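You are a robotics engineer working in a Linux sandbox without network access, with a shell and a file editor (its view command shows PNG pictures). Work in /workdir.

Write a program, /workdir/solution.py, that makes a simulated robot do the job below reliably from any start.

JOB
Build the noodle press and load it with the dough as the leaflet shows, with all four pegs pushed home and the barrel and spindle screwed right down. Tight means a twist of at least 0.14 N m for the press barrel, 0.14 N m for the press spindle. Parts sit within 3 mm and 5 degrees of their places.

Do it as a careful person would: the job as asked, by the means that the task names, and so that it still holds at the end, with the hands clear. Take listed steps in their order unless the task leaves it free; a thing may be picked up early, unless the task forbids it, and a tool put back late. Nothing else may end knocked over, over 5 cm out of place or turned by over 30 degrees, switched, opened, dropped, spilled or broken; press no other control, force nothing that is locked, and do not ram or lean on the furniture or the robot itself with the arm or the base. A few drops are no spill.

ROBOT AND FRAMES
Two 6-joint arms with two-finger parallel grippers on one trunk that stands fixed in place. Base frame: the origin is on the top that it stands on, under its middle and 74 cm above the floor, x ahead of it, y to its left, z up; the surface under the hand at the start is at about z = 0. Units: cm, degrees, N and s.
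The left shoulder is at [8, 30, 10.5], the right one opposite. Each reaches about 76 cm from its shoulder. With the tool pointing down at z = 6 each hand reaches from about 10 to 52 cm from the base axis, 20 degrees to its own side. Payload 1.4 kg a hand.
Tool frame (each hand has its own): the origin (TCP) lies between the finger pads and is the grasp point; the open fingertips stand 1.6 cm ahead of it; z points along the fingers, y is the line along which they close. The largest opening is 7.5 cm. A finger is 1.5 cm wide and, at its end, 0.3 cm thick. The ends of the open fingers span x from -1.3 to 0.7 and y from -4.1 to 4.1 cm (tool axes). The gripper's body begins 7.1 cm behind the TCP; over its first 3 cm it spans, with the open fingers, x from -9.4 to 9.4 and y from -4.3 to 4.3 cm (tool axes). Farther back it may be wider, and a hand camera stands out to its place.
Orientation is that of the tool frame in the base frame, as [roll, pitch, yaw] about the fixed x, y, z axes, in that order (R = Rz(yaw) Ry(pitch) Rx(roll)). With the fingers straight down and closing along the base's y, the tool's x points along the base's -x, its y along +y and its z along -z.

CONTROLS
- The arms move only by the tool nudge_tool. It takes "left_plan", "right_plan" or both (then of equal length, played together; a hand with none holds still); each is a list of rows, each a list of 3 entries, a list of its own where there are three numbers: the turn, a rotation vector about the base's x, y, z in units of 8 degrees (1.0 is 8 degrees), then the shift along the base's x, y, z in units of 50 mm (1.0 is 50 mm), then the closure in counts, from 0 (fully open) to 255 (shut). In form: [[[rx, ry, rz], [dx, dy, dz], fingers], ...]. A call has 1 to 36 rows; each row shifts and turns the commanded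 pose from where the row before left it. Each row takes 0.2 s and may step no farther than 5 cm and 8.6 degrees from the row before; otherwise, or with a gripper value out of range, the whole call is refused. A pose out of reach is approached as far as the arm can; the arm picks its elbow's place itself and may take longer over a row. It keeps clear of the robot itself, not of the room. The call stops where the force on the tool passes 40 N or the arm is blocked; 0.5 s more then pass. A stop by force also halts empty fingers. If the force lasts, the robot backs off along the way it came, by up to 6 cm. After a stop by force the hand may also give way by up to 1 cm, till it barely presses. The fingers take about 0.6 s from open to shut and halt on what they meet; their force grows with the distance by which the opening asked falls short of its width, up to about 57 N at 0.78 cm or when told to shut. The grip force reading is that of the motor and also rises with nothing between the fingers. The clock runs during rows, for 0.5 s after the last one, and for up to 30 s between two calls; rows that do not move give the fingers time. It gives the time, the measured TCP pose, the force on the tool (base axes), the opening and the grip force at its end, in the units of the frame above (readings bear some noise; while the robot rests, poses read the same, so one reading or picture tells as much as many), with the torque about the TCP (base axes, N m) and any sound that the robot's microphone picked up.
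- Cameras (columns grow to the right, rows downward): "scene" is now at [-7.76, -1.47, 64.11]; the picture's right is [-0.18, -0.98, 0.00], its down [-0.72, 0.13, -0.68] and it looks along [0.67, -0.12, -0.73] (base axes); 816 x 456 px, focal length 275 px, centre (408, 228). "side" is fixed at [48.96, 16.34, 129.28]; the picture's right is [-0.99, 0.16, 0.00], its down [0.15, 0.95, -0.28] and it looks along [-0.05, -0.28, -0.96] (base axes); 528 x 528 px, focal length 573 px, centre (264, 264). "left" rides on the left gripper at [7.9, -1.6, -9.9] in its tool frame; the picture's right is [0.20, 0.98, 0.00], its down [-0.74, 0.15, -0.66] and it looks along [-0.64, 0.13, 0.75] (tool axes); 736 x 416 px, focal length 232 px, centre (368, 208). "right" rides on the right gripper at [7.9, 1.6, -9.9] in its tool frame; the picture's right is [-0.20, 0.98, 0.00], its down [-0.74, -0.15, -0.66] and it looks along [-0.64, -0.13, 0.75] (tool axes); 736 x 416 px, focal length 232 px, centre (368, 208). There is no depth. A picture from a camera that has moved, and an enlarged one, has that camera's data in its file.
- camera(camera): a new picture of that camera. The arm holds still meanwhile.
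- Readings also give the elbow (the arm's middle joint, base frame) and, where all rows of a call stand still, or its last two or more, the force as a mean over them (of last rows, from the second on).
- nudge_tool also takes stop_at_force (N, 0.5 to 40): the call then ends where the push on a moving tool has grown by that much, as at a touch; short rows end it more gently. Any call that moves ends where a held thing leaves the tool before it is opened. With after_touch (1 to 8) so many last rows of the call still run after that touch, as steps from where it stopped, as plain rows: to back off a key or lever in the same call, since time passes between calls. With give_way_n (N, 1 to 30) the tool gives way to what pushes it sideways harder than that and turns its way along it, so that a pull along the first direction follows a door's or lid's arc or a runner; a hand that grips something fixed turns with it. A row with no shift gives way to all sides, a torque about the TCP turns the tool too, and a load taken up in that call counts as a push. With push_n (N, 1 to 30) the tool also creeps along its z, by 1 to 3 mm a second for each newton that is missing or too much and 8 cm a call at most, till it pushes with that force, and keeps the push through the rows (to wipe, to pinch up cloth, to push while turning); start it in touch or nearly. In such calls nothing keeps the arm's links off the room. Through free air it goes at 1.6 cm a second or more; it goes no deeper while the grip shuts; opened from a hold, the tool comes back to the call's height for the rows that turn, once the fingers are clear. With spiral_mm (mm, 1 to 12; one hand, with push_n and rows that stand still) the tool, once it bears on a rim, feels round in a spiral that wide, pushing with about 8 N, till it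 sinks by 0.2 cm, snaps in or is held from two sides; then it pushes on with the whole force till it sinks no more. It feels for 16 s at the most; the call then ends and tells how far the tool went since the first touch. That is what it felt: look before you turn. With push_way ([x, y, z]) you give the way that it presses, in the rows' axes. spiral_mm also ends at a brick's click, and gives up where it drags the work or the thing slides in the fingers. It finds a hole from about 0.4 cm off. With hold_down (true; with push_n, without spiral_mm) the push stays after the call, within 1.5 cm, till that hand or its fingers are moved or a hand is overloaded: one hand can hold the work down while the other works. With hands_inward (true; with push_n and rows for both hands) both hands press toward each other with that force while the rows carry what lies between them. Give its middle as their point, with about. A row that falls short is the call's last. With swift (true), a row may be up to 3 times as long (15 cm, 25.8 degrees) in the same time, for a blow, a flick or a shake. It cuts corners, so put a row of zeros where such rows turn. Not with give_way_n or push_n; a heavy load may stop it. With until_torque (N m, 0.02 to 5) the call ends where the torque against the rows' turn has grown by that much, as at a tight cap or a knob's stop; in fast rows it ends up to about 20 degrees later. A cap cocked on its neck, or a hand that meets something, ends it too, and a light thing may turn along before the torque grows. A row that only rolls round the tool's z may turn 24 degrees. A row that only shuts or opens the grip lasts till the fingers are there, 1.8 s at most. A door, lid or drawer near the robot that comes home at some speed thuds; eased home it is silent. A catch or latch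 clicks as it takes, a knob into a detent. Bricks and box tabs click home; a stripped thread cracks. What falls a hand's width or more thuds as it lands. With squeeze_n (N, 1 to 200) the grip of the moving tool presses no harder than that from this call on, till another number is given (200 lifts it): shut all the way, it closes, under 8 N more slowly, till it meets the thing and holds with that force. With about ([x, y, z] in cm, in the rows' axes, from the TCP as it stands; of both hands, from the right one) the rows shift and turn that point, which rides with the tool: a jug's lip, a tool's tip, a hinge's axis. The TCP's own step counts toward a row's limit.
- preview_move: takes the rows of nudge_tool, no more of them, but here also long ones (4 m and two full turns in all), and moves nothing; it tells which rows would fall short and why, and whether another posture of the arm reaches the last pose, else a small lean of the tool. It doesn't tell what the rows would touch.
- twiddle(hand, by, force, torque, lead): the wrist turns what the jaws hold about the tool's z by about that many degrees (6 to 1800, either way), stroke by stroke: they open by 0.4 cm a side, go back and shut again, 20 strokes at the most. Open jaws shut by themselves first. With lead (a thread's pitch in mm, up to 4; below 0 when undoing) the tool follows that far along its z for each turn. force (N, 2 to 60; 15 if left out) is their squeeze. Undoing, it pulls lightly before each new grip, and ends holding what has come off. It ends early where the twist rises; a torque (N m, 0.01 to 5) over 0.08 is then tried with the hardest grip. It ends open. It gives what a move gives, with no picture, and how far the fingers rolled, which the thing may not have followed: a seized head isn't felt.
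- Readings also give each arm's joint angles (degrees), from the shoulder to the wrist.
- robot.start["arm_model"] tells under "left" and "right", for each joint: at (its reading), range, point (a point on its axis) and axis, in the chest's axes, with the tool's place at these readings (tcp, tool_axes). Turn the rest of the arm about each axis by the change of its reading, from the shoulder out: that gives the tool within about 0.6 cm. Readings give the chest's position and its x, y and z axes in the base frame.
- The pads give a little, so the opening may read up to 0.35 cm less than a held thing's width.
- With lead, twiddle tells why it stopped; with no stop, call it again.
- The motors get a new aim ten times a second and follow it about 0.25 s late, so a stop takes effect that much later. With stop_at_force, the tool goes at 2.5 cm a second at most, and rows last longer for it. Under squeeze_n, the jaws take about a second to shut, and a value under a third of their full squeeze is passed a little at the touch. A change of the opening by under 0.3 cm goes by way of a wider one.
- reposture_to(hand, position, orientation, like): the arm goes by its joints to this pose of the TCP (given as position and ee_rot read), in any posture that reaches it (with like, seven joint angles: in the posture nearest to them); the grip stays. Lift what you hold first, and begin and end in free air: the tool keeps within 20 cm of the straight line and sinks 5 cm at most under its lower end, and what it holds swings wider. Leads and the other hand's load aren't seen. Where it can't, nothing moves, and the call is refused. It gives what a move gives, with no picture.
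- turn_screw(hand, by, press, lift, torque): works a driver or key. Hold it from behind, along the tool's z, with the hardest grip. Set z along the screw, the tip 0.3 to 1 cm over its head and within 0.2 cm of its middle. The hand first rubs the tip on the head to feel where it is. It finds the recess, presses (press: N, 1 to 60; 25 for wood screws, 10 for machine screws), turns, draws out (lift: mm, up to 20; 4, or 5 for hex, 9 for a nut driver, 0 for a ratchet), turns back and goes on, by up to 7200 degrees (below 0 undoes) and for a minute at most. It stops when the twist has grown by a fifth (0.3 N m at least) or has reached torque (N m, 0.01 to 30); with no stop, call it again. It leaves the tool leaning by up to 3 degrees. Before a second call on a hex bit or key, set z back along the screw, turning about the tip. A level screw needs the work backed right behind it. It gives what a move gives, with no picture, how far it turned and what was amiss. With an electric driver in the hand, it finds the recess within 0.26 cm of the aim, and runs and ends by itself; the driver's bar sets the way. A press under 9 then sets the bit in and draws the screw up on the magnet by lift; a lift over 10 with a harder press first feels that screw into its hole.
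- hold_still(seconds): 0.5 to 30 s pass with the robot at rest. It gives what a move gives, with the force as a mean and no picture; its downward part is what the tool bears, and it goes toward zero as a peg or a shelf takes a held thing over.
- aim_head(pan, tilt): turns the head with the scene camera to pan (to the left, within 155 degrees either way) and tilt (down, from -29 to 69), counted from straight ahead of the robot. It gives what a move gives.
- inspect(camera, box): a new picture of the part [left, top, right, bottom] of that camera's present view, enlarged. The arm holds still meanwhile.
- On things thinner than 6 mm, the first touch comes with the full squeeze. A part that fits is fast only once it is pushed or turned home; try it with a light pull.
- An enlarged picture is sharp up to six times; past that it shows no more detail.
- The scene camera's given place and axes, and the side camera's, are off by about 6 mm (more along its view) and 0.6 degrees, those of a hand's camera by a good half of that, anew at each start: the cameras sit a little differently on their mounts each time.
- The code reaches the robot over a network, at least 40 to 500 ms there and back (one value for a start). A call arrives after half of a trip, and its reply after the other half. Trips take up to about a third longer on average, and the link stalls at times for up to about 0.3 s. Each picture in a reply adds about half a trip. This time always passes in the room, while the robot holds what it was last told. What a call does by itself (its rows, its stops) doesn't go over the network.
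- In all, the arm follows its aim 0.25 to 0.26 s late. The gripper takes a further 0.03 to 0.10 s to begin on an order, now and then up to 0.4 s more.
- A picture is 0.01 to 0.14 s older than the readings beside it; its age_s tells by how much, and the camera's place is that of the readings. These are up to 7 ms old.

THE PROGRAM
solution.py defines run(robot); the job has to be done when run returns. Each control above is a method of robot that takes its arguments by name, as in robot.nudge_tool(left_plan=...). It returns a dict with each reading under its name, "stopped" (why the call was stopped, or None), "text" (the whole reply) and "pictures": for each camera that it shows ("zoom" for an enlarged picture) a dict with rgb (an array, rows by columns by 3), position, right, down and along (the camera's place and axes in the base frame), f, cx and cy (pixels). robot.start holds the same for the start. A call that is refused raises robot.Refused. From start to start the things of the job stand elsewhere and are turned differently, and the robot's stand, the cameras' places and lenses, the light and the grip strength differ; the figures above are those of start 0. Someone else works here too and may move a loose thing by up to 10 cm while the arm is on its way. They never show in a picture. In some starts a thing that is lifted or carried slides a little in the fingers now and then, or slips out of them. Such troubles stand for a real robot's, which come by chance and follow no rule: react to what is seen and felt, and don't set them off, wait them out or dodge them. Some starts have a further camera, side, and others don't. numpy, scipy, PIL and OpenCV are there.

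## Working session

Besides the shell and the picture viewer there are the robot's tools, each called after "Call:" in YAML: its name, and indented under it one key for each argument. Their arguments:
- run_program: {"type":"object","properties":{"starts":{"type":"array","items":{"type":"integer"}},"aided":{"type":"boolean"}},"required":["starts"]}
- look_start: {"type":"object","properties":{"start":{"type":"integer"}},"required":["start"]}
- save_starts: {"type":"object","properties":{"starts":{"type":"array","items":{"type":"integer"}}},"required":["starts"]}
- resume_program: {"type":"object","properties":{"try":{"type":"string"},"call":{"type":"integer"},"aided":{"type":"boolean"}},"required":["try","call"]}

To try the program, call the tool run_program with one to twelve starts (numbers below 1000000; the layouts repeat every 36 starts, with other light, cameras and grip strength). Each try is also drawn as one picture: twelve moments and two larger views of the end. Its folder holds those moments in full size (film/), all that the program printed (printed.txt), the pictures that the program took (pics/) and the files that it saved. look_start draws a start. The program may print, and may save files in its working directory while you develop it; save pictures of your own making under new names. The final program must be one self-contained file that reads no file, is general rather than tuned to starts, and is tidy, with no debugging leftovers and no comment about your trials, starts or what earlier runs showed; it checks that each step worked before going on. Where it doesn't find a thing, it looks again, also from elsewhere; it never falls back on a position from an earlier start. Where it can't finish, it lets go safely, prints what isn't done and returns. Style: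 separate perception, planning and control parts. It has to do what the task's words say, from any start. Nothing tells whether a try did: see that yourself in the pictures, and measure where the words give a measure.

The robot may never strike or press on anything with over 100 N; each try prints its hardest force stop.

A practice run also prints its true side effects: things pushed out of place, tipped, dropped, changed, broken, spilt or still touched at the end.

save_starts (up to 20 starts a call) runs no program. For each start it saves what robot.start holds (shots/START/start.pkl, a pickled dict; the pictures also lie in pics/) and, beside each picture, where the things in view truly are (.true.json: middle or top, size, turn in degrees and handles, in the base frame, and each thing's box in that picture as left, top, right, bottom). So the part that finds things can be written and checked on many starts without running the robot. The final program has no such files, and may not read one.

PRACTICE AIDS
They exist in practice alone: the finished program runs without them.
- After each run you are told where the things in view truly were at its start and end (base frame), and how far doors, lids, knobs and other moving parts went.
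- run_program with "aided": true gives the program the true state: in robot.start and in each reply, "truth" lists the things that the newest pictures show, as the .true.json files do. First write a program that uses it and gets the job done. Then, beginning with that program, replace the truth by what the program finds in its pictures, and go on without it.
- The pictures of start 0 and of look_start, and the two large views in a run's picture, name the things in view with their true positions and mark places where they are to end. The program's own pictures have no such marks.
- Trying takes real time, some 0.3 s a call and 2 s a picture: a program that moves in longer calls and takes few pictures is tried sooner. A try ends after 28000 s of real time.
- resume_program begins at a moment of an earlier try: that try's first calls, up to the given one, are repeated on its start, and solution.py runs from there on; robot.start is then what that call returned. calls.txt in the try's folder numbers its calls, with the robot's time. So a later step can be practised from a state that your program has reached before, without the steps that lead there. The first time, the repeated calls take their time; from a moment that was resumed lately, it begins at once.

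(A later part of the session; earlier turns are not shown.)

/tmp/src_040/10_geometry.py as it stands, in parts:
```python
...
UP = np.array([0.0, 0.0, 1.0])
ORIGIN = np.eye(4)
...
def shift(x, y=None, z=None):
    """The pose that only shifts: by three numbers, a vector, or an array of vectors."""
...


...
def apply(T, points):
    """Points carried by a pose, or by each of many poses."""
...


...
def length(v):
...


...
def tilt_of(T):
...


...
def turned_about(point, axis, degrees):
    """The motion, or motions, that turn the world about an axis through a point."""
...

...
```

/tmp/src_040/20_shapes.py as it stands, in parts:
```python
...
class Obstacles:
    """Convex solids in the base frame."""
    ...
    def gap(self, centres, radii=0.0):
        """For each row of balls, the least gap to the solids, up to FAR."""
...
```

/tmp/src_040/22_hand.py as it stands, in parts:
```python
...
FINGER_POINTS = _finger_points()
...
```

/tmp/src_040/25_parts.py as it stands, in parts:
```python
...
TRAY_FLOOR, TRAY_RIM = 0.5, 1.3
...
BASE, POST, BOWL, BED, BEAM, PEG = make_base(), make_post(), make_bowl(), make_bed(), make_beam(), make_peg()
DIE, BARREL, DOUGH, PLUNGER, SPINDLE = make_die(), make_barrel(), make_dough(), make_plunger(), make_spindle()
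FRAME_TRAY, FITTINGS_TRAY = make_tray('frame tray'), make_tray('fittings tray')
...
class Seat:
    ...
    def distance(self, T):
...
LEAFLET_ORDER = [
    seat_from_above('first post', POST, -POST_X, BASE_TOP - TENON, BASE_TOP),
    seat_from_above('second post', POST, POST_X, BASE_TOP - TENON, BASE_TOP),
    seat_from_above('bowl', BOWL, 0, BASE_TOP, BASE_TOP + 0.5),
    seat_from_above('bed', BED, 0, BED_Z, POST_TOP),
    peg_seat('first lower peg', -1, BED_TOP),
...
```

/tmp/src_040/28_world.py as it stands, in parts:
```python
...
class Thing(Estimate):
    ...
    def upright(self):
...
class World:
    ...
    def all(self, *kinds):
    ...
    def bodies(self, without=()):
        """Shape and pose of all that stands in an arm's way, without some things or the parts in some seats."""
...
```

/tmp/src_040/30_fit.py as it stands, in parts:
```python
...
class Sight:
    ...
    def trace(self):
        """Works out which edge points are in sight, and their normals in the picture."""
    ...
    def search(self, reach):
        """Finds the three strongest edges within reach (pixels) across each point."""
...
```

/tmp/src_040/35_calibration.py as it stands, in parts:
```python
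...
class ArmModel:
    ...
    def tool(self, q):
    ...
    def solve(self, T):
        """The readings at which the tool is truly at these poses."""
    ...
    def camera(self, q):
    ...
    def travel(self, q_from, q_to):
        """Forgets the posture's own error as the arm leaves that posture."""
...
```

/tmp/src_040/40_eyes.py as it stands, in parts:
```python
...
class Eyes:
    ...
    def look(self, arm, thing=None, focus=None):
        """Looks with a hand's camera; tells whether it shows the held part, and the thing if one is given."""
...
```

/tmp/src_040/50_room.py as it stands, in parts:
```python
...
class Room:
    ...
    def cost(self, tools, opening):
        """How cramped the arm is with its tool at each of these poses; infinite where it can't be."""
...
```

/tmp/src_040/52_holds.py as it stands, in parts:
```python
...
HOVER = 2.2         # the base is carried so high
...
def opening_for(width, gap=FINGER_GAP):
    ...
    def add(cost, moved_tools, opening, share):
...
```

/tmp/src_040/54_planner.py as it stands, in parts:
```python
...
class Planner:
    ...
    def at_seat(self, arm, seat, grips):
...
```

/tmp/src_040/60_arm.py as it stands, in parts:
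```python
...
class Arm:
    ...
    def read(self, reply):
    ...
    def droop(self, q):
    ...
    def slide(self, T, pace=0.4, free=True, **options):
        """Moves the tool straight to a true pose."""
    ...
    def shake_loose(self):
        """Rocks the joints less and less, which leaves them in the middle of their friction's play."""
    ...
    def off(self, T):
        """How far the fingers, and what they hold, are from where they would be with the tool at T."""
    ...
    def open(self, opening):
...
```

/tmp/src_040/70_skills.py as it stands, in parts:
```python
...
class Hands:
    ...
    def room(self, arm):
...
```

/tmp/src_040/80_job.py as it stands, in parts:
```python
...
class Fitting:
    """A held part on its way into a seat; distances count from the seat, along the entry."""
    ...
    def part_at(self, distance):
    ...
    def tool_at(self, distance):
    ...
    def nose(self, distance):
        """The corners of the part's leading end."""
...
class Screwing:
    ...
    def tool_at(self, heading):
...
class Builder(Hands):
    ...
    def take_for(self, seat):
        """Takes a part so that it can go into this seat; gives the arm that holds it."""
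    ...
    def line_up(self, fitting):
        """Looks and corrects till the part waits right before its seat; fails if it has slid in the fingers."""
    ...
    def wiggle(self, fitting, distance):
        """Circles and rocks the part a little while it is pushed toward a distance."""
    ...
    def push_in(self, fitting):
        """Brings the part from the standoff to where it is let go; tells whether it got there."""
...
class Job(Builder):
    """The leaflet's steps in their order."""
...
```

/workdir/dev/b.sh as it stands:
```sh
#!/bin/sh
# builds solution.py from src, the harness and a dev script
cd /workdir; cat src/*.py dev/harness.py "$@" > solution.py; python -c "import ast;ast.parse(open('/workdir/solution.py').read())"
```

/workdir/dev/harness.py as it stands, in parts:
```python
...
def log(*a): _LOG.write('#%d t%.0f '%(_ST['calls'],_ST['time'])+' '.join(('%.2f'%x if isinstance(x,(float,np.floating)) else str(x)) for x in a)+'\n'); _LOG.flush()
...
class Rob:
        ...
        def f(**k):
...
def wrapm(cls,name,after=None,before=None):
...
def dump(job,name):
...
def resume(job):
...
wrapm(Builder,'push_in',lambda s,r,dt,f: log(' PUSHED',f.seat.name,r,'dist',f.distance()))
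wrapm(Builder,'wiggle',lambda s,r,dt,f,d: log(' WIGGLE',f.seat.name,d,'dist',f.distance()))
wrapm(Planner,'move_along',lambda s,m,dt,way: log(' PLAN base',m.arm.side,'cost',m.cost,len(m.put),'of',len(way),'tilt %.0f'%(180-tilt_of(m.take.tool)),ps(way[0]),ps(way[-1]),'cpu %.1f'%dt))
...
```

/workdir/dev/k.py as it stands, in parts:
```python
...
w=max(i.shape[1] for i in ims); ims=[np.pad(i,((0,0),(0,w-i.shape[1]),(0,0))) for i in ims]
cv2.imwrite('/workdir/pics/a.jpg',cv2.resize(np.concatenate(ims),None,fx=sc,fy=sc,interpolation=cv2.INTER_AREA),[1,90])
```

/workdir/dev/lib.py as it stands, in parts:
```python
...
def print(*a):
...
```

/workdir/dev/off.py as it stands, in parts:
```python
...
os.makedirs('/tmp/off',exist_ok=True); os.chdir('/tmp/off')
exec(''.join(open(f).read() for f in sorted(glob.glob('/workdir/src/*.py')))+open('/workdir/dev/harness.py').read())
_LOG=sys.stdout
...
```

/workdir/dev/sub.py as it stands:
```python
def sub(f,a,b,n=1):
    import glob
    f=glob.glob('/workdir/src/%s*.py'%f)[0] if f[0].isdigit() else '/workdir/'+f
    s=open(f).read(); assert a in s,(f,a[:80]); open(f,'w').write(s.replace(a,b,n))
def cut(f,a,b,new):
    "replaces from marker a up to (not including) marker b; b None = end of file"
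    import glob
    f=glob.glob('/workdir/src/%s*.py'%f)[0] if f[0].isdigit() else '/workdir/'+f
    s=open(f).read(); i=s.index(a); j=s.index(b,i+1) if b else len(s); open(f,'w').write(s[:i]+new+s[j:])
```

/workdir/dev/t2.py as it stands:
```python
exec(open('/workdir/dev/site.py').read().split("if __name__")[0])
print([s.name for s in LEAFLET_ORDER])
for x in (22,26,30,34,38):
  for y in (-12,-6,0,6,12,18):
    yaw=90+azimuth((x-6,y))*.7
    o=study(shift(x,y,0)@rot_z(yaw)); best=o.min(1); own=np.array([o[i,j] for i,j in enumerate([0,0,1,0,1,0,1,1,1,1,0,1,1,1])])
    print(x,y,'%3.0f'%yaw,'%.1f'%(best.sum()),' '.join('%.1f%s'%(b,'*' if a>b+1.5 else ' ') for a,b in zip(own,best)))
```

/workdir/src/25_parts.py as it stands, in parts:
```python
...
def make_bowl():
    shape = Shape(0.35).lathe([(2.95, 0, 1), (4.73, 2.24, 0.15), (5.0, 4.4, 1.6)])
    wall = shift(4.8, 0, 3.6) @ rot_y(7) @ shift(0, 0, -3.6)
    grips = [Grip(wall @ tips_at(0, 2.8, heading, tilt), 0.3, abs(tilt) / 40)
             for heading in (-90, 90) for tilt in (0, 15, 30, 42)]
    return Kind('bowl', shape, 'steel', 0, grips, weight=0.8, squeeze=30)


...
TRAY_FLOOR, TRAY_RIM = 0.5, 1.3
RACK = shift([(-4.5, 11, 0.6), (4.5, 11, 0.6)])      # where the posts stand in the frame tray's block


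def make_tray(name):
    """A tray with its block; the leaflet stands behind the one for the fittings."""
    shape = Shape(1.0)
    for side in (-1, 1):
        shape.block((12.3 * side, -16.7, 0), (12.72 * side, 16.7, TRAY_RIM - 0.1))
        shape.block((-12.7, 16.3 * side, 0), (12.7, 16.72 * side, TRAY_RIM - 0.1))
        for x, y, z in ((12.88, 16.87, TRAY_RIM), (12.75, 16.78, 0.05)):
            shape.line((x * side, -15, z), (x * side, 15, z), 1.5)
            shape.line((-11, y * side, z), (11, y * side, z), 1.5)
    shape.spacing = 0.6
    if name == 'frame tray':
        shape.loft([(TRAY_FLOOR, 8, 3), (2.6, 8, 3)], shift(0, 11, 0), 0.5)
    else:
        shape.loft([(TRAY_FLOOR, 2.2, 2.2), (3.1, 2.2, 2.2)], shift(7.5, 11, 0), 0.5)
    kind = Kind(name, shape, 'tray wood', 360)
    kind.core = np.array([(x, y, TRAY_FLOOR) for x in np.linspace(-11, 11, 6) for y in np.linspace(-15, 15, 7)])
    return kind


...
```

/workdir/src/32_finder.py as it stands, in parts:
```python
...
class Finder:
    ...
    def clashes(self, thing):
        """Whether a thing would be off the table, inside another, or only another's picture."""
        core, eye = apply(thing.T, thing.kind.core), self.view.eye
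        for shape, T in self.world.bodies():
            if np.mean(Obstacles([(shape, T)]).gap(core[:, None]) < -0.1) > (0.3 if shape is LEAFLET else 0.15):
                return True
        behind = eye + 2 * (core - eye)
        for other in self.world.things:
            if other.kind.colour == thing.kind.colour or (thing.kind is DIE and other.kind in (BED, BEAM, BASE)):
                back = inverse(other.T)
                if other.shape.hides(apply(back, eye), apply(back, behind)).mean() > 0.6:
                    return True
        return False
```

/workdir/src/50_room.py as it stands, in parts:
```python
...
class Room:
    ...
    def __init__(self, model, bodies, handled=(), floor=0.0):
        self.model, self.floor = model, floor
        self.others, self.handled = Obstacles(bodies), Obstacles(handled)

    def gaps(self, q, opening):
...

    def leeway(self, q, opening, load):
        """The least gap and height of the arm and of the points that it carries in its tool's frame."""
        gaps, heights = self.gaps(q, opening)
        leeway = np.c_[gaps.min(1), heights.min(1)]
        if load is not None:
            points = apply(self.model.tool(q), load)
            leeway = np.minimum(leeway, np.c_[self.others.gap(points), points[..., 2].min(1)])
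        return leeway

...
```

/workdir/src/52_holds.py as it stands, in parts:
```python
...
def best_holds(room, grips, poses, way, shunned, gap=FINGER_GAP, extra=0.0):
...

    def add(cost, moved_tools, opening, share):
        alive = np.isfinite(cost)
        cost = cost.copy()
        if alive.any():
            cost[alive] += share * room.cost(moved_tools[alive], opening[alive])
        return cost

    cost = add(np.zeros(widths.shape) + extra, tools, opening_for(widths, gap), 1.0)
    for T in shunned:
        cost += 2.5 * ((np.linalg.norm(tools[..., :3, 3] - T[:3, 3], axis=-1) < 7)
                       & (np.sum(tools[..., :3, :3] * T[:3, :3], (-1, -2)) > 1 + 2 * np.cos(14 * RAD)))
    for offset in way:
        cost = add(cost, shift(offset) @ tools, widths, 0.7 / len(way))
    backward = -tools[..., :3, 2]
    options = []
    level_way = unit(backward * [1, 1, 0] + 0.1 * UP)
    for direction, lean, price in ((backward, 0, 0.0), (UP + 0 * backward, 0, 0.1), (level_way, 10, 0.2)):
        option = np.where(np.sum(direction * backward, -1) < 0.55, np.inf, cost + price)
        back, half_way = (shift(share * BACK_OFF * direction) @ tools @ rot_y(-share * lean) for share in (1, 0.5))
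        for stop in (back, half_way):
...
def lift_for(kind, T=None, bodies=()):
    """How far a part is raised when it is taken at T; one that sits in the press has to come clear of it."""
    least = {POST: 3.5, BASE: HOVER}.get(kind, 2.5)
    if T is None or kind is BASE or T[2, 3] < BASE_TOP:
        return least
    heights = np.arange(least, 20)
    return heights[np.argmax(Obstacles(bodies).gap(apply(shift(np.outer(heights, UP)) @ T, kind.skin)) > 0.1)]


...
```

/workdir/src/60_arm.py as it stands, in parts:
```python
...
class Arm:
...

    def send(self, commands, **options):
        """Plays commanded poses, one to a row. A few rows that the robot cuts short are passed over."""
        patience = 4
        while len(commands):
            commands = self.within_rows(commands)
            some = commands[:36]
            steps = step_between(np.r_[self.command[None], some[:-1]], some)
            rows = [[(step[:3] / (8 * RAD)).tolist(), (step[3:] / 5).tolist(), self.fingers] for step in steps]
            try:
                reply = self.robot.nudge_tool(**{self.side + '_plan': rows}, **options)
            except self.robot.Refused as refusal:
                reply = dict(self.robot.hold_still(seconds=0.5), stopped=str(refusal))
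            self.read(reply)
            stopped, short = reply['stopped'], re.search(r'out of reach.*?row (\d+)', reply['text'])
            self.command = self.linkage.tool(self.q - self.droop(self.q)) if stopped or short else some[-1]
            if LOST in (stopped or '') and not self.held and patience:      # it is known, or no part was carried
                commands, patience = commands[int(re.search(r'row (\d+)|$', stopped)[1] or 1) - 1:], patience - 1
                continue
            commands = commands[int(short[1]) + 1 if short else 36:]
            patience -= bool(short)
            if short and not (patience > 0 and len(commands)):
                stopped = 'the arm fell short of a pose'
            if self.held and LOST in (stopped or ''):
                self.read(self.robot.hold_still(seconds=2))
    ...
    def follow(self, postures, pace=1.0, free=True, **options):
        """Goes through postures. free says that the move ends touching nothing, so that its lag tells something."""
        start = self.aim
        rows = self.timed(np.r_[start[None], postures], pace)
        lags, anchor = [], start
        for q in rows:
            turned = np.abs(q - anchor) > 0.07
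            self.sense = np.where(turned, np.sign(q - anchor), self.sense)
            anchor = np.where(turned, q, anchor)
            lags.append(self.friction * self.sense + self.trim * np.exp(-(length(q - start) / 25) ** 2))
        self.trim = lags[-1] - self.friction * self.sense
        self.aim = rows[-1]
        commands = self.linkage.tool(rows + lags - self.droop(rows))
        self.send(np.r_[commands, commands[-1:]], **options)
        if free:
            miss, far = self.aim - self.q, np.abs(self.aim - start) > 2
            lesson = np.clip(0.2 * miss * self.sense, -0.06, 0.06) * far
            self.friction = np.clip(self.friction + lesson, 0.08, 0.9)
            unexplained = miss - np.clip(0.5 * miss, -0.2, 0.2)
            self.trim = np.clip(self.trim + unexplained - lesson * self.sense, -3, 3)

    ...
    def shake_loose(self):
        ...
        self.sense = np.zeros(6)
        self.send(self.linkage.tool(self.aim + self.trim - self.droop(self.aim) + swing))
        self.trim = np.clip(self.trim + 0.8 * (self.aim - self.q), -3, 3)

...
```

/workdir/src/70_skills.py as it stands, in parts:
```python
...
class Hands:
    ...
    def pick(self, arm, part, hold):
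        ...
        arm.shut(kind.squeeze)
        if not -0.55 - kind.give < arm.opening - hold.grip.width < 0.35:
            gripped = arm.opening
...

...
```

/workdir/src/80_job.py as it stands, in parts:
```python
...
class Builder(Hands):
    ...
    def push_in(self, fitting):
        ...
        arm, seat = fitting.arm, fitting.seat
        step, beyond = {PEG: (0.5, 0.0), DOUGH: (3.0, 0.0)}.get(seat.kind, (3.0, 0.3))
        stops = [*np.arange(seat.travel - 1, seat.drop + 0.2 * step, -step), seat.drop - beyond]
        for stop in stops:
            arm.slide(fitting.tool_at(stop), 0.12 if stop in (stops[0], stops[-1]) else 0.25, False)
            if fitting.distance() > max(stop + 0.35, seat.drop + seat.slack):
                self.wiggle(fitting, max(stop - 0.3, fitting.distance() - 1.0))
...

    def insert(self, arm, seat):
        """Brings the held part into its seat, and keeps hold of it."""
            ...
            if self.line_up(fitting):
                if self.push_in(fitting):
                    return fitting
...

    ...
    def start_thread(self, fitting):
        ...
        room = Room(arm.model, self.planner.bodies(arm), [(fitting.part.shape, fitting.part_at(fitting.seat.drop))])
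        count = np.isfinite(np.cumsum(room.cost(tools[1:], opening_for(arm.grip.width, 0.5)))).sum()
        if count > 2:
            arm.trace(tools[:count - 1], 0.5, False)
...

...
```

```bash
cd /workdir; export OMP_NUM_THREADS=1; cat > /tmp/ed1.py <<'E'
exec(open('/workdir/dev/sub.py').read())
# the spindle in its block
sub('25',"""RACK = shift([(-4.5, 11, 0.6), (4.5, 11, 0.6)])      # where the posts stand in the frame tray's block
""","""RACK = shift([(-4.5, 11, 0.6), (4.5, 11, 0.6)])      # where the posts stand in the frame tray's block
SOCKET = np.array([7.5, 11, TRAY_FLOOR])             # where the spindle may stand in the other tray's block
""")
sub('25',"shift(7.5, 11, 0), 0.5)","shift(*SOCKET[:2], 0), 0.5)")
sub('32',"""        for shape, T in self.world.bodies():
            if np.mean(""","""        holders = [tray for tray in self.world.all(FITTINGS_TRAY)
                   if thing.kind is SPINDLE and thing.upright() and length(apply(tray.T, SOCKET) - thing.T[:3, 3]) < 1.5]
        for shape, T in self.world.bodies(holders):
            if np.mean(""")
sub('52',"least = {POST: 3.5, BASE: HOVER}","least = {POST: 3.5, SPINDLE: 3.7, BASE: HOVER}")
# shutting fingers
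sub('50',"""    def leeway(self, q, opening, load):""","""    def catches(self, tools, widths):
        \"\"\"Whether the fingertips would catch another thing as they shut to these widths.\"\"\"
        tips = FINGER_POINTS[FINGER_POINTS[:, 2] > -1.5]
        sweep = np.concatenate([tips + np.multiply.outer(widths / 2 + short, [[0, 1, 0]]) for short in (0.05, 0.5)], 1)
        return self.others.gap(apply(tools, np.concatenate([sweep, sweep * [1, -1, 1]], 1))) < 0

    def leeway(self, q, opening, load):""")
sub('52',"""    cost = add(np.zeros(widths.shape) + extra, tools, opening_for(widths, gap), 1.0)
""","""    cost = add(np.zeros(widths.shape) + extra, tools, opening_for(widths, gap), 1.0)
    alive = np.isfinite(cost)
    if room.handles and alive.any():
        cost[alive] += np.where(room.catches(tools[alive], widths[alive]), np.inf, 0)
""")
sub('50',"""        self.others, self.handled = Obstacles(bodies), Obstacles(handled)
""","""        self.others, self.handled, self.handles = Obstacles(bodies), Obstacles(handled), bool(handled)
""")
sub('70',"""        if not -0.55 - kind.give < arm.opening - hold.grip.width < 0.35:""",
"""        if not -0.55 - kind.give < arm.opening - hold.grip.width < (0.14 if tilt_of(hold.part) < 4 else 0.35):""")
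sub('25',"2.8, heading, tilt), 0.3, abs(tilt) / 40)","2.8, heading, tilt), 0.45, abs(tilt) / 40)")
# commands within the joints' range
sub('60',"""        commands = self.linkage.tool(rows + lags - self.droop(rows))
""","""        commands = self.commands_for(rows + lags)
""")
sub('60',"""        self.send(self.linkage.tool(self.aim + self.trim - self.droop(self.aim) + swing))""",
"""        self.send(self.commands_for(self.aim + self.trim + swing))""")
sub('60',"""    def send(self, commands, **options):""","""    def commands_for(self, postures):
        return self.linkage.tool(np.clip(postures - self.droop(postures), self.linkage.LOW, self.linkage.HIGH))

    def send(self, commands, **options):""")
sub('60',"self.command = self.linkage.tool(self.q - self.droop(self.q)) if stopped","self.command = self.commands_for(self.q) if stopped")
sub('60',"                self.command = self.linkage.tool(self.q - self.droop(self.q))\n","                self.command = self.commands_for(self.q)\n")
sub('80',"""        count = np.isfinite(np.cumsum(room.cost(tools[1:], opening_for(arm.grip.width, 0.5)))).sum()
""","""        costs = sum(room.cost(tools[1:] @ end, opening_for(arm.grip.width, 0.5)) for end in (ORIGIN, fitting.back))
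        count = np.isfinite(np.cumsum(costs)).sum()
""")
E
python /tmp/ed1.py; cat > dev/e_dough.py <<'E'
def run(robot):
    job=Job(Rob(robot))
    try:
        resume(job); job.planner.reserved=job.planner.site[None]
        seat=LEAFLET_ORDER[9]; arm=job.take_for(seat)
        hold,=job.planner.at_seat(arm,seat,[arm.grip]); f=Fitting(arm,job.press,seat,hold)
        job.travel(arm,arm.model.solve(f.tool_at(f.standoff))); job.line_up(f); dump(job,'exp')
        def tell(n):
            r=job.robot.camera(camera='scene'); t=[x for x in r['truth'] if x['name'] in('rice dough','press plunger')]
            log('TELL',n,f.distance(),[(x['name'],x['centre'],x['tilt']) for x in t])
        tell('start')
        for d in (0.2,-0.3,-0.7):
            arm.slide(f.tool_at(d),0.12,False); tell(d)
            c=f.part_at(0)[:3,3]
            for k in range(2):
                arm.trace(turned_about(c,UP,np.r_[0:20:4,20:-20:-4,-20:1:4]*1.0)@f.tool_at(d),0.5,False); tell('twist')
            job.wiggle(f,d); tell('wiggle')
        for k in range(4):
            arm.slide(f.tool_at(1.5),0.3,False); arm.slide(f.tool_at(-0.3),0.5,False); tell('tap')
        arm.slide(f.tool_at(4),0.3)
    except Exception: log(_tb.format_exc()); print(_tb.format_exc()[-100:])
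E
dev/b.sh dev/e_dough.py; python /tmp/t2.py
```

```text
[]
[12.8  0.4  0. ] [13.   0.4  0. ] 0.39 True
[13.2  0.4  0. ] [13.   0.4  0. ] 0.39 True
[ 48.8 -25.2   0.5] [ 48.8 -25.    0.5] 0.78 False
[ 48.8 -25.2   0.5] [ 48.8 -25.    0.5] 0.78 False
true [ 48.9 -25.    0.5] 0.78 False
[('spindle', array([ 55.9, -46.4,   1.6]))]
[ 48.4 -44.8   0.5] [ 48.5 -44.9   0.5] 0.74 False
[ 48.  -44.8   0.5] [ 48.6 -44.9   0.5] 0.72 False
[ 48.4 -44.8   0.5] [ 48.6 -44.9   0.5] 0.74 False
[ 33.2 -42.4   0.5] [ 33.1 -42.4   0.5] 0.3 True
true [ 48.5 -44.8   0.5] 0.74 False
```

Call:
resume_program:
  try: "040_start21"
  call: 424
  aided: true

```text
start 21: the program ran to its end; ended at 893 s after 54 calls; force stops 0; side effects: np plunger is still touched; picture: runs/041_start21/film.png
truly, at the start (base frame, cm): press base middle [23.1, 11.9, 1.6], turned 81.0 degrees; press post middle [46.3, 49.8, 13.3], turned -95.0 degrees; press post middle [45.5, 40.8, 13.3], turned -95.0 degrees; steel bowl middle [48.8, 18.8, 2.2], turned -138.0 degrees; press bed middle [36.5, 46.2, 1.8], turned -95.0 degrees; noodle die middle [27.0, -35.5, 0.8], turned 134.0 degrees; rice dough middle [37.4, -24.3, 1.9], turned 16.0 degrees; press plunger middle [34.8, 11.2, 2.4], turned 168.0 degrees; press beam middle [27.5, 47.0, 1.5], turned -95.0 degrees; press peg middle [28.4, -6.9, 1.4], turned 42.0 degrees; press peg middle [30.5, -25.2, 1.4], turned -87.0 degrees; press peg middle [23.9, -20.9, 1.4], turned 130.0 degrees; press peg middle [17.1, -15.1, 0.9], turned -90.0 degrees; press barrel middle [42.7, -16.7, 3.6], turned -165.0 degrees; press spindle middle [45.5, -31.4, 3.9], turned 3.0 degrees; frame tray middle [35.0, 46.3, 1.4], turned -95.0 degrees
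truly, at the end (base frame, cm): press base middle [33.8, 10.9, 1.6], turned 104.0 degrees; press post middle [35.8, 3.1, 13.4], turned -76.0 degrees; press post middle [31.9, 18.6, 13.4], turned -76.0 degrees; steel bowl middle [33.9, 10.9, 5.0], turned 147.0 degrees; press bed middle [33.9, 10.8, 10.1], turned -76.0 degrees; noodle die middle [33.9, 10.8, 11.6], turned 105.0 degrees; rice dough middle [33.9, 10.8, 14.3], turned -38.0 degrees; press plunger middle [33.8, 10.9, 21.5], turned -163.0 degrees; press beam middle [27.5, 47.1, 1.5], turned -95.0 degrees; press peg middle [35.8, 3.0, 11.5], turned 105.0 degrees; press peg middle [30.5, -25.2, 1.4], turned -87.0 degrees; press peg middle [23.9, -20.9, 1.4], turned 130.0 degrees; press peg middle [32.0, 18.6, 11.5], turned -77.0 degrees; press barrel middle [33.9, 10.8, 13.7], turned -132.0 degrees; press spindle middle [45.5, -31.4, 3.9], turned 3.0 degrees; fittings tray middle [37.2, -17.5, 1.6], turned -90.0 degrees
```

```bash
cd /workdir; grep "TELL\|CONT" runs/041_start21/log.txt | cut -c1-190
```

```text
#438 t804 TELL start 1.94 [('rice dough', [33.8, 10.8, 14.3], 51), ('press plunger', [33.8, 11.0, 19.5], 0)]
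#439 t806    mv l CONT (33.61 10.82 20.51 y179.4 t147.0) miss [-0.03 -0.01 0.90 | -0.8 -0.8 0.1] F [0.7, 0.5, 1.4] M [0.03, -0.01, -0.03] op 1.90 
#440 t806 TELL 0.20 1.11 [('rice dough', [33.8, 10.8, 14.3], 51), ('press plunger', [33.8, 10.9, 18.7], 1)]
#441 t813    mv l CONT (33.70 10.75 20.19 y179.1 t146.9) miss [0.06 -0.08 0.58 | -0.8 -0.9 -0.2] F [-1.8, 0.3, 1.9] M [-0.01, 0.0, -0.02] op 1.90 
#442 t813 TELL twist 0.79 [('rice dough', [33.8, 10.8, 14.1], 49), ('press plunger', [33.9, 10.8, 18.4], 1)]
#443 t820    mv l CONT (33.68 10.69 20.11 y179.1 t147.0) miss [0.04 -0.13 0.51 | -0.6 -0.8 -0.1] F [-1.1, 0.4, 1.0] M [-0.05, 0.0, 0.01] op 1.90 
#444 t820 TELL twist 0.71 [('rice dough', [33.8, 10.8, 14.1], 47), ('press plunger', [33.9, 10.9, 18.3], 1)]
#446 t829    mv l CONT (33.73 10.73 20.16 y179.2 t146.9) miss [0.09 -0.10 0.56 | -0.6 -0.9 0.0] F [-1.0, 0.5, 0.7] M [-0.03, 0.01, 0.02] op 1.90 
#447 t829 TELL wiggle 0.76 [('rice dough', [33.8, 10.8, 14.1], 45), ('press plunger', [33.9, 10.8, 18.4], 1)]
#448 t831    mv l CONT (33.72 10.76 20.08 y179.1 t146.4) miss [0.08 -0.06 0.97 | -0.9 -1.4 -0.3] F [-0.7, -0.4, 2.5] M [0.02, 0.04, 0.03] op 1.90 
#449 t831 TELL -0.30 0.68 [('rice dough', [33.8, 10.8, 14.1], 45), ('press plunger', [33.9, 10.8, 18.3], 2)]
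#450 t837    mv l CONT (33.68 10.68 19.95 y179.1 t146.4) miss [0.04 -0.14 0.84 | -0.9 -1.4 -0.3] F [-1.7, 1.8, 1.5] M [-0.01, 0.07, -0.02] op 1.90 
#451 t837 TELL twist 0.55 [('rice dough', [33.8, 10.8, 14.0], 44), ('press plunger', [33.9, 10.8, 18.2], 2)]
#452 t844    mv l CONT (33.69 10.71 19.90 y179.3 t146.3) miss [0.05 -0.11 0.79 | -1.2 -1.5 -0.2] F [-0.5, 0.7, 1.7] M [0.01, 0.01, 0.01] op 1.90 
#453 t844 TELL twist 0.50 [('rice dough', [33.8, 10.8, 14.0], 43), ('press plunger', [33.9, 10.8, 18.1], 2)]
#455 t853    mv l CONT (33.75 10.79 19.97 y179.1 t146.2) miss [0.11 -0.04 0.86 | -0.8 -1.6 -0.2] F [-2.5, 0.6, 4.2] M [0.02, 0.08, 0.01] op 1.90 
#456 t853 TELL wiggle 0.58 [('rice dough', [33.9, 10.8, 14.0], 43), ('press plunger', [33.9, 10.8, 18.2], 2)]
#457 t855    mv l CONT (33.72 10.81 19.92 y179.5 t145.9) miss [0.08 -0.01 1.21 | -1.2 -1.9 -0.1] F [-0.4, -0.1, 4.2] M [0.03, 0.05, 0.0] op 1.90 
#458 t855 TELL -0.70 0.53 [('rice dough', [33.9, 10.8, 14.0], 43), ('press plunger', [33.9, 10.8, 18.2], 2)]
#459 t861    mv l CONT (33.71 10.71 19.73 y179.0 t146.1) miss [0.07 -0.11 1.02 | -1.0 -1.7 -0.4] F [-1.3, 1.0, 3.0] M [0.01, 0.05, -0.02] op 1.90 
#460 t861 TELL twist 0.33 [('rice dough', [33.9, 10.8, 13.9], 43), ('press plunger', [33.9, 10.8, 18.0], 2)]
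#461 t868    mv l CONT (33.72 10.72 19.74 y179.3 t146.0) miss [0.08 -0.10 1.03 | -1.2 -1.8 -0.3] F [-1.1, 1.3, 4.1] M [0.04, 0.07, 0.01] op 1.90 
#462 t868 TELL twist 0.34 [('rice dough', [33.9, 10.8, 13.9], 43), ('press plunger', [33.9, 10.8, 18.0], 2)]
#464 t877    mv l CONT (33.78 10.78 19.79 y179.1 t145.7) miss [0.14 -0.04 1.08 | -0.7 -2.1 -0.2] F [-0.7, 0.3, 3.9] M [0.04, 0.07, 0.01] op 1.90 
#465 t877 TELL wiggle 0.40 [('rice dough', [33.9, 10.8, 14.0], 42), ('press plunger', [33.9, 10.8, 18.0], 2)]
#466 t879    mv l CONT (33.76 10.88 20.81 y178.5 t147.7) miss [0.13 0.05 -0.10 | 0.3 -0.2 -0.1] F [-0.9, 1.2, -1.7] M [0.01, -0.04, 0.02] op 1.90 
#467 t881    mv l CONT (33.73 10.86 20.27 y179.2 t146.1) miss [0.09 0.04 1.16 | -0.9 -1.7 -0.1] F [-0.5, -0.2, 4.2] M [0.03, 0.08, -0.03] op 1.90 
#468 t881 TELL tap 0.87 [('rice dough', [33.9, 10.8, 14.2], 43), ('press plunger', [33.9, 10.9, 18.5], 2)]
#469 t882    mv l CONT (33.72 10.86 20.95 y178.4 t147.8) miss [0.08 0.03 0.04 | 0.4 -0.1 -0.1] F [-0.7, 0.6, -0.6] M [0.02, 0.01, 0.01] op 1.90 
#470 t884    mv l CONT (33.63 10.85 20.31 y179.2 t146.2) miss [-0.01 0.03 1.20 | -1.1 -1.6 -0.2] F [-0.8, -0.3, 2.3] M [0.01, 0.04, -0.02] op 1.90 
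#471 t884 TELL tap 0.91 [('rice dough', [33.9, 10.8, 14.2], 43), ('press plunger', [33.8, 10.9, 18.5], 2)]
#472 t886    mv l CONT (33.69 10.82 20.80 y178.3 t148.0) miss [0.05 -0.01 -0.11 | 0.3 0.1 -0.3] F [-1.0, -0.3, -0.7] M [0.0, 0.0, 0.01] op 1.90 
#473 t887    mv l CONT (33.66 10.87 20.29 y179.1 t146.3) miss [0.02 0.05 1.18 | -1.0 -1.5 -0.3] F [-0.5, 0.1, 2.9] M [0.07, 0.04, -0.01] op 1.90 
#474 t887 TELL tap 0.89 [('rice dough', [33.9, 10.8, 14.2], 44), ('press plunger', [33.8, 10.9, 18.5], 2)]
#475 t889    mv l CONT (33.70 10.81 20.80 y178.3 t147.8) miss [0.06 -0.01 -0.11 | 0.3 -0.1 -0.3] F [-0.2, 0.7, -0.8] M [0.01, 0.02, 0.0] op 1.90 
#476 t890    mv l CONT (33.72 10.87 20.29 y178.9 t146.3) miss [0.08 0.05 1.18 | -0.8 -1.5 -0.3] F [-0.3, 0.0, 2.3] M [0.08, 0.02, -0.03] op 1.90 
#477 t890 TELL tap 0.90 [('rice dough', [33.9, 10.8, 14.2], 44), ('press plunger', [33.8, 10.9, 18.5], 1)]
```

```bash
cd /workdir; for f in runs/038*/log.txt runs/039*/log.txt runs/040*/log.txt; do python - $f <<'E'
import sys,re
L=open(sys.argv[1]).read().splitlines(); o=[]
for i,l in enumerate(L):
    if 'PUSHED die' in l:
        c=next((x for x in L[i:i+14] if 'CHECK' in x),'')
        w='W' if any('WIGGLE' in x for x in L[i-3:i]) else ''
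        mv=L[i-1]; m=re.search(r'miss \[(\S+) (\S+) .*F \[\S+, \S+, (\S+)\]',mv)
        o.append('%s%s[%s %s F%s]%s'%(w,l.split()[-1],m[1],m[2],m[3],{'True':'+','False':'-'}.get(c.split()[-1] if c else '','?')))
print(' '.join(o),end=' | ')
E
done
```

```text
0.19[0.31 -0.08 F1.5]+ | -0.12[0.09 0.03 F-1.2]+ | 0.01[0.06 0.02 F-1.5]+ | -0.16[0.20 0.02 F0.8]+ |  | 0.07[0.21 0.08 F2.0]+ | W0.38[0.18 0.41 F-0.1]? W0.37[0.10 0.14 F-0.7]? W0.39[0.16 0.25 F-0.1]? W0.38[0.17 0.23 F-0.6]? 0.01[0.03 0.00 F1.2]+ | 0.02[0.17 -0.02 F0.5]+ | W0.14[0.31 -0.15 F-1.5]+ | 0.02[0.01 0.11 F0.5]+ | -0.20[0.02 0.04 F0.2]+ | 0.02[0.04 0.25 F0.7]+ |  | -0.06[0.05 0.06 F0.9]+ | -0.12[0.10 0.05 F0.2]+ | 0.01[0.01 0.01 F1.1]+ |  | -0.04[0.16 -0.07 F1.3]+ | -0.12[0.15 -0.02 F0.9]+ | -0.11[0.03 0.07 F-0.2]+ |  | 0.02[0.20 0.07 F0.2]+ | 0.23[0.15 0.09 F0.6]- 0.35[0.13 0.12 F3.2]- 0.35[0.07 -0.04 F2.8]- -0.06[0.12 -0.01 F0.2]+ | -0.06[0.10 0.07 F-0.3]+ | 0.06[0.06 0.05 F1.2]+ | 0.08[0.07 0.11 F1.0]+ | -0.11[0.16 -0.03 F1.0]+ | -0.19[0.15 -0.06 F0.5]+ | -0.16[0.12 0.06 F0.9]+ | 0.44[0.06 -0.11 F2.0]- -0.06[0.20 0.04 F1.2]+ | 
```

```bash
cd /workdir; cat > /tmp/ed2.py <<'E'
exec(open('/workdir/dev/sub.py').read())
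sub('80',"""        step, beyond = {PEG: (0.5, 0.0), DOUGH: (3.0, 0.0)}.get(seat.kind, (3.0, 0.3))
""","""        step, beyond = (0.5, 0.0) if seat.kind is PEG else (3.0, 0.3)
        snug = 0.13 if seat.kind is DIE else seat.slack
""")
sub('80',"if fitting.distance() > max(stop + 0.35, seat.drop + seat.slack):","if fitting.distance() > max(stop + 0.35, seat.drop + snug):")
sub('80',"""    def insert(self, arm, seat):""","""    def lower_dough(self, fitting):
        \"\"\"Lowers the dough into the barrel's mouth; tells whether it still hangs straight in its light grip.\"\"\"
        arm, grip, drop = fitting.arm, fitting.arm.grip, fitting.seat.drop
        arm.slide(fitting.tool_at(drop), 0.12, False)
        if arm.off(fitting.tool_at(drop)) > 0.3:
            arm.shake_loose()
        return self.eyes.look(arm, None, fitting.nose(drop)) and arm.grip is grip and fitting.distance() < drop + 0.6

    def insert(self, arm, seat):""")
sub('80',"                if self.push_in(fitting):","                if self.lower_dough(fitting) if seat.kind is DOUGH else self.push_in(fitting):")
sub('dev/harness.py',"wrapm(Builder,'wiggle'","wrapm(Builder,'lower_dough',lambda s,r,dt,f: log(' PUSHED',f.seat.name,r,'dist',f.distance()))\nwrapm(Builder,'wiggle'")
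E
python /tmp/ed2.py; python - <<'E'
import cv2,glob,numpy as np
ims=[]
for s in (17,13,0,2,4,7,8):
    f=sorted(glob.glob(f'/workdir/runs/039_start{s}/v*.jpg'))[-1]; im=cv2.imread(f); print(s,f,im.shape)
    h,w=im.shape[:2]; im=im[int(h*.08):int(h*.72),int(w*.27):int(w*.80)]; im=cv2.resize(im,(760,int(760*im.shape[0]/im.shape[1])),interpolation=cv2.INTER_AREA); cv2.putText(im,str(s),(5,25),0,1,(0,0,255),2); ims.append(im)
H=min(i.shape[0] for i in ims); ims=[i[:H] for i in ims]+[np.zeros_like(ims[0][:H])]
cv2.imwrite('/workdir/pics/a.jpg',np.concatenate([np.concatenate(ims[k:k+2],1) for k in range(0,8,2)]))
E
for s in 17 13 0 2 4 7 8; do echo == $s; grep "MISHAP\|PLAN\|FOUND \[(\|INJECT" runs/039_start$s/log.txt | cut -c1-150 | tac | sed '/INJECT/q' | tac | head -7; done
```

```text
17 /workdir/runs/039_start17/v0624.jpg (1216, 2176, 3)
13 /workdir/runs/039_start13/v0139.jpg (1216, 2176, 3)
0 /workdir/runs/039_start0/v0786.jpg (1216, 2176, 3)
2 /workdir/runs/039_start2/v0747.jpg (1216, 2176, 3)
4 /workdir/runs/039_start4/v0370.jpg (1216, 2176, 3)
7 /workdir/runs/039_start7/v0782.jpg (1216, 2176, 3)
8 /workdir/runs/039_start8/v0608.jpg (1216, 2176, 3)
== 17
#232 t454 INJECT drop peg (39.96 -0.38 29.98 y43.2 t18.6)
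#234 t458 MISHAP Mishap the part has left the fingers send < follow < _go < travel < put_down < make < take_for < fit_part < do_step < insist
#259 t502   FOUND [('peg', '(35.66 -20.16 12.60 y25.8 t161.6)')] cpu 2.2
#259 t502  PLAN right peg (40.74 -67.85 -0.02 y74.0 t0.1) cost 9.1 grip 11 w1.6 tool tilt 40 head -16 put (9.50 -7.00 0.00 y-120.0 t0.0) cpu 1.4
#277 t544  PLAN left peg (9.50 -7.00 0.00 y-120.0 t0.0) cost 5.6 grip 5 w1.6 tool tilt 47 head -120 put None cpu 0.1
#317 t624  PLAN right die (44.61 -42.67 0.45 y-38.4 t0.2) cost 0.8 grip 1 w3.9 tool tilt 15 head -23 put None cpu 0.0
#342 t667  PLAN right barrel (35.05 -45.79 0.49 y-46.2 t0.1) cost 0.1 grip 2 w4.8 tool tilt 35 head 29 put None cpu 0.0
== 13
#58 t138 INJECT drop post (39.29 -3.12 12.19 y-94.6 t2.2)
#60 t141 MISHAP Mishap the part has left the fingers send < follow < _go < travel < insert < fit_part < do_step < insist
#69 t146   FOUND [('post', '(43.00 -6.37 0.90 y-105.4 t90.2)')] cpu 1.9
#69 t146  PLAN left post (47.69 26.05 0.61 y89.0 t0.2) cost 1.3 grip 0 w1.6 tool tilt 60 head -1 put None cpu 0.0
#95 t195 MISHAP Stuck no arm can take the post and bring it to its place move_to_seat < take_for < fit_part < do_step < insist
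#104 t203 MISHAP Stuck no arm can take the post and bring it to its place move_to_seat < take_for < fit_part < do_step < insist
#111 t203 MISHAP Stuck no arm can take the post and bring it to its place move_to_seat < take_for < fit_part < do_step < insist
== 0
#740 t1403 INJECT drop spindle (54.68 -54.26 9.21 y-6.3 t1.7)
#742 t1407 MISHAP Mishap the part has left the fingers send < follow < _go < travel < insert < fit_part < do_step < insist
#751 t1411   FOUND [('spindle', '(54.71 -55.00 0.80 y16.6 t77.9)')] cpu 5.2
#751 t1411 MISHAP Stuck no arm can take the spindle and bring it to its place move_to_seat < take_for < fit_part < do_step < insist
#758 t1411 MISHAP Stuck no arm can take the spindle and bring it to its place move_to_seat < take_for < fit_part < do_step < insist
#765 t1411 MISHAP Stuck no arm can take the spindle and bring it to its place move_to_seat < take_for < fit_part < do_step < insist
#772 t1411 MISHAP Stuck no arm can take the spindle and bring it to its place move_to_seat < take_for < fit_part < do_step < insist
== 2
#701 t1368 INJECT drop spindle (42.83 -22.14 26.64 y74.0 t2.7)
#703 t1371 MISHAP Mishap the part has left the fingers send < follow < _go < travel < insert < fit_part < do_step < insist
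#712 t1376   FOUND [('spindle', '(42.06 -22.77 2.68 y80.0 t0.0)')] cpu 1.4
#712 t1376 MISHAP Stuck no arm can take the spindle and bring it to its place move_to_seat < take_for < fit_part < do_step < insist
#719 t1376 MISHAP Stuck no arm can take the spindle and bring it to its place move_to_seat < take_for < fit_part < do_step < insist
#726 t1376 MISHAP Stuck no arm can take the spindle and bring it to its place move_to_seat < take_for < fit_part < do_step < insist
#733 t1376 MISHAP Stuck no arm can take the spindle and bring it to its place move_to_seat < take_for < fit_part < do_step < insist
== 4
#280 t605 INJECT drop peg (23.86 13.95 12.87 y-84.2 t7.1)
#282 t608 MISHAP Mishap the part has left the fingers send < follow < _go < travel < insert < fit_part < do_step < insist
#291 t616   FOUND [('peg', '(22.27 -19.09 0.49 y24.4 t0.0)'), ('peg', '(19.15 19.38 0.00 y75.4 t0.0)')] cpu 0.9
#291 t616  PLAN left peg (19.15 19.38 0.00 y75.4 t0.0) cost 6.0 grip 6 w1.6 tool tilt 15 head -105 put (41.00 38.50 0.50 y80.0 t0.0) cpu 2.3
#305 t653  PLAN left peg (41.00 38.50 0.50 y80.0 t0.0) cost 3.0 grip 5 w1.6 tool tilt 47 head 80 put None cpu 0.1
#333 t703 MISHAP Mishap the second lower peg does not sit right fit_part < do_step < insist
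#342 t711  PLAN left peg (31.64 15.86 10.20 y-85.6 t5.3) cost inf grip 0 w1.6 tool tilt 10 head -87 put None cpu 0.0
== 7
#528 t1026 INJECT drop dough (33.89 10.74 18.71 y4.3 t0.3)
#530 t1029 MISHAP Mishap the part has left the fingers send < follow < _go < travel < insert < fit_part < do_step < insist
#542 t1034   FOUND [('dough', '(29.29 6.75 1.87 y-132.3 t91.6)')] cpu 2.4
#542 t1034  PLAN right dough (29.29 6.75 1.87 y-132.3 t91.6) cost 12.3 grip 4 w3.6 tool tilt 39 head 38 put (33.30 -30.29 1.87 y127.9 t91.6) cpu 2.3
#560 t1076 MISHAP Stuck the dough is not found move_to_seat < take_for < fit_part < do_step < insist
#599 t1147   FOUND [('dough', '(34.00 -31.84 -0.01 y-53.8 t0.0)')] cpu 0.2
#599 t1147  PLAN right dough (34.00 -31.84 -0.01 y-53.8 t0.0) cost 2.1 grip 3 w3.6 tool tilt 45 head -69 put None cpu 0.0
== 8
#544 t1015 INJECT drop beam (41.70 26.45 25.25 y-19.1 t4.5)
#546 t1019 MISHAP Mishap the part has left the fingers send < follow < _go < travel < insert < fit_part < do_step < insist
#558 t1023   FOUND [('beam', '(44.33 35.64 0.03 y167.5 t0.3)')] cpu 0.6
#558 t1023 MISHAP Stuck no arm can take the beam and bring it to its place move_to_seat < take_for < fit_part < do_step < insist
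#568 t1023 MISHAP Stuck no arm can take the beam and bring it to its place move_to_seat < take_for < fit_part < do_step < insist
#578 t1023 MISHAP Stuck no arm can take the beam and bring it to its place move_to_seat < take_for < fit_part < do_step < insist
#588 t1023 MISHAP Stuck no arm can take the beam and bring it to its place move_to_seat < take_for < fit_part < do_step < insist
```

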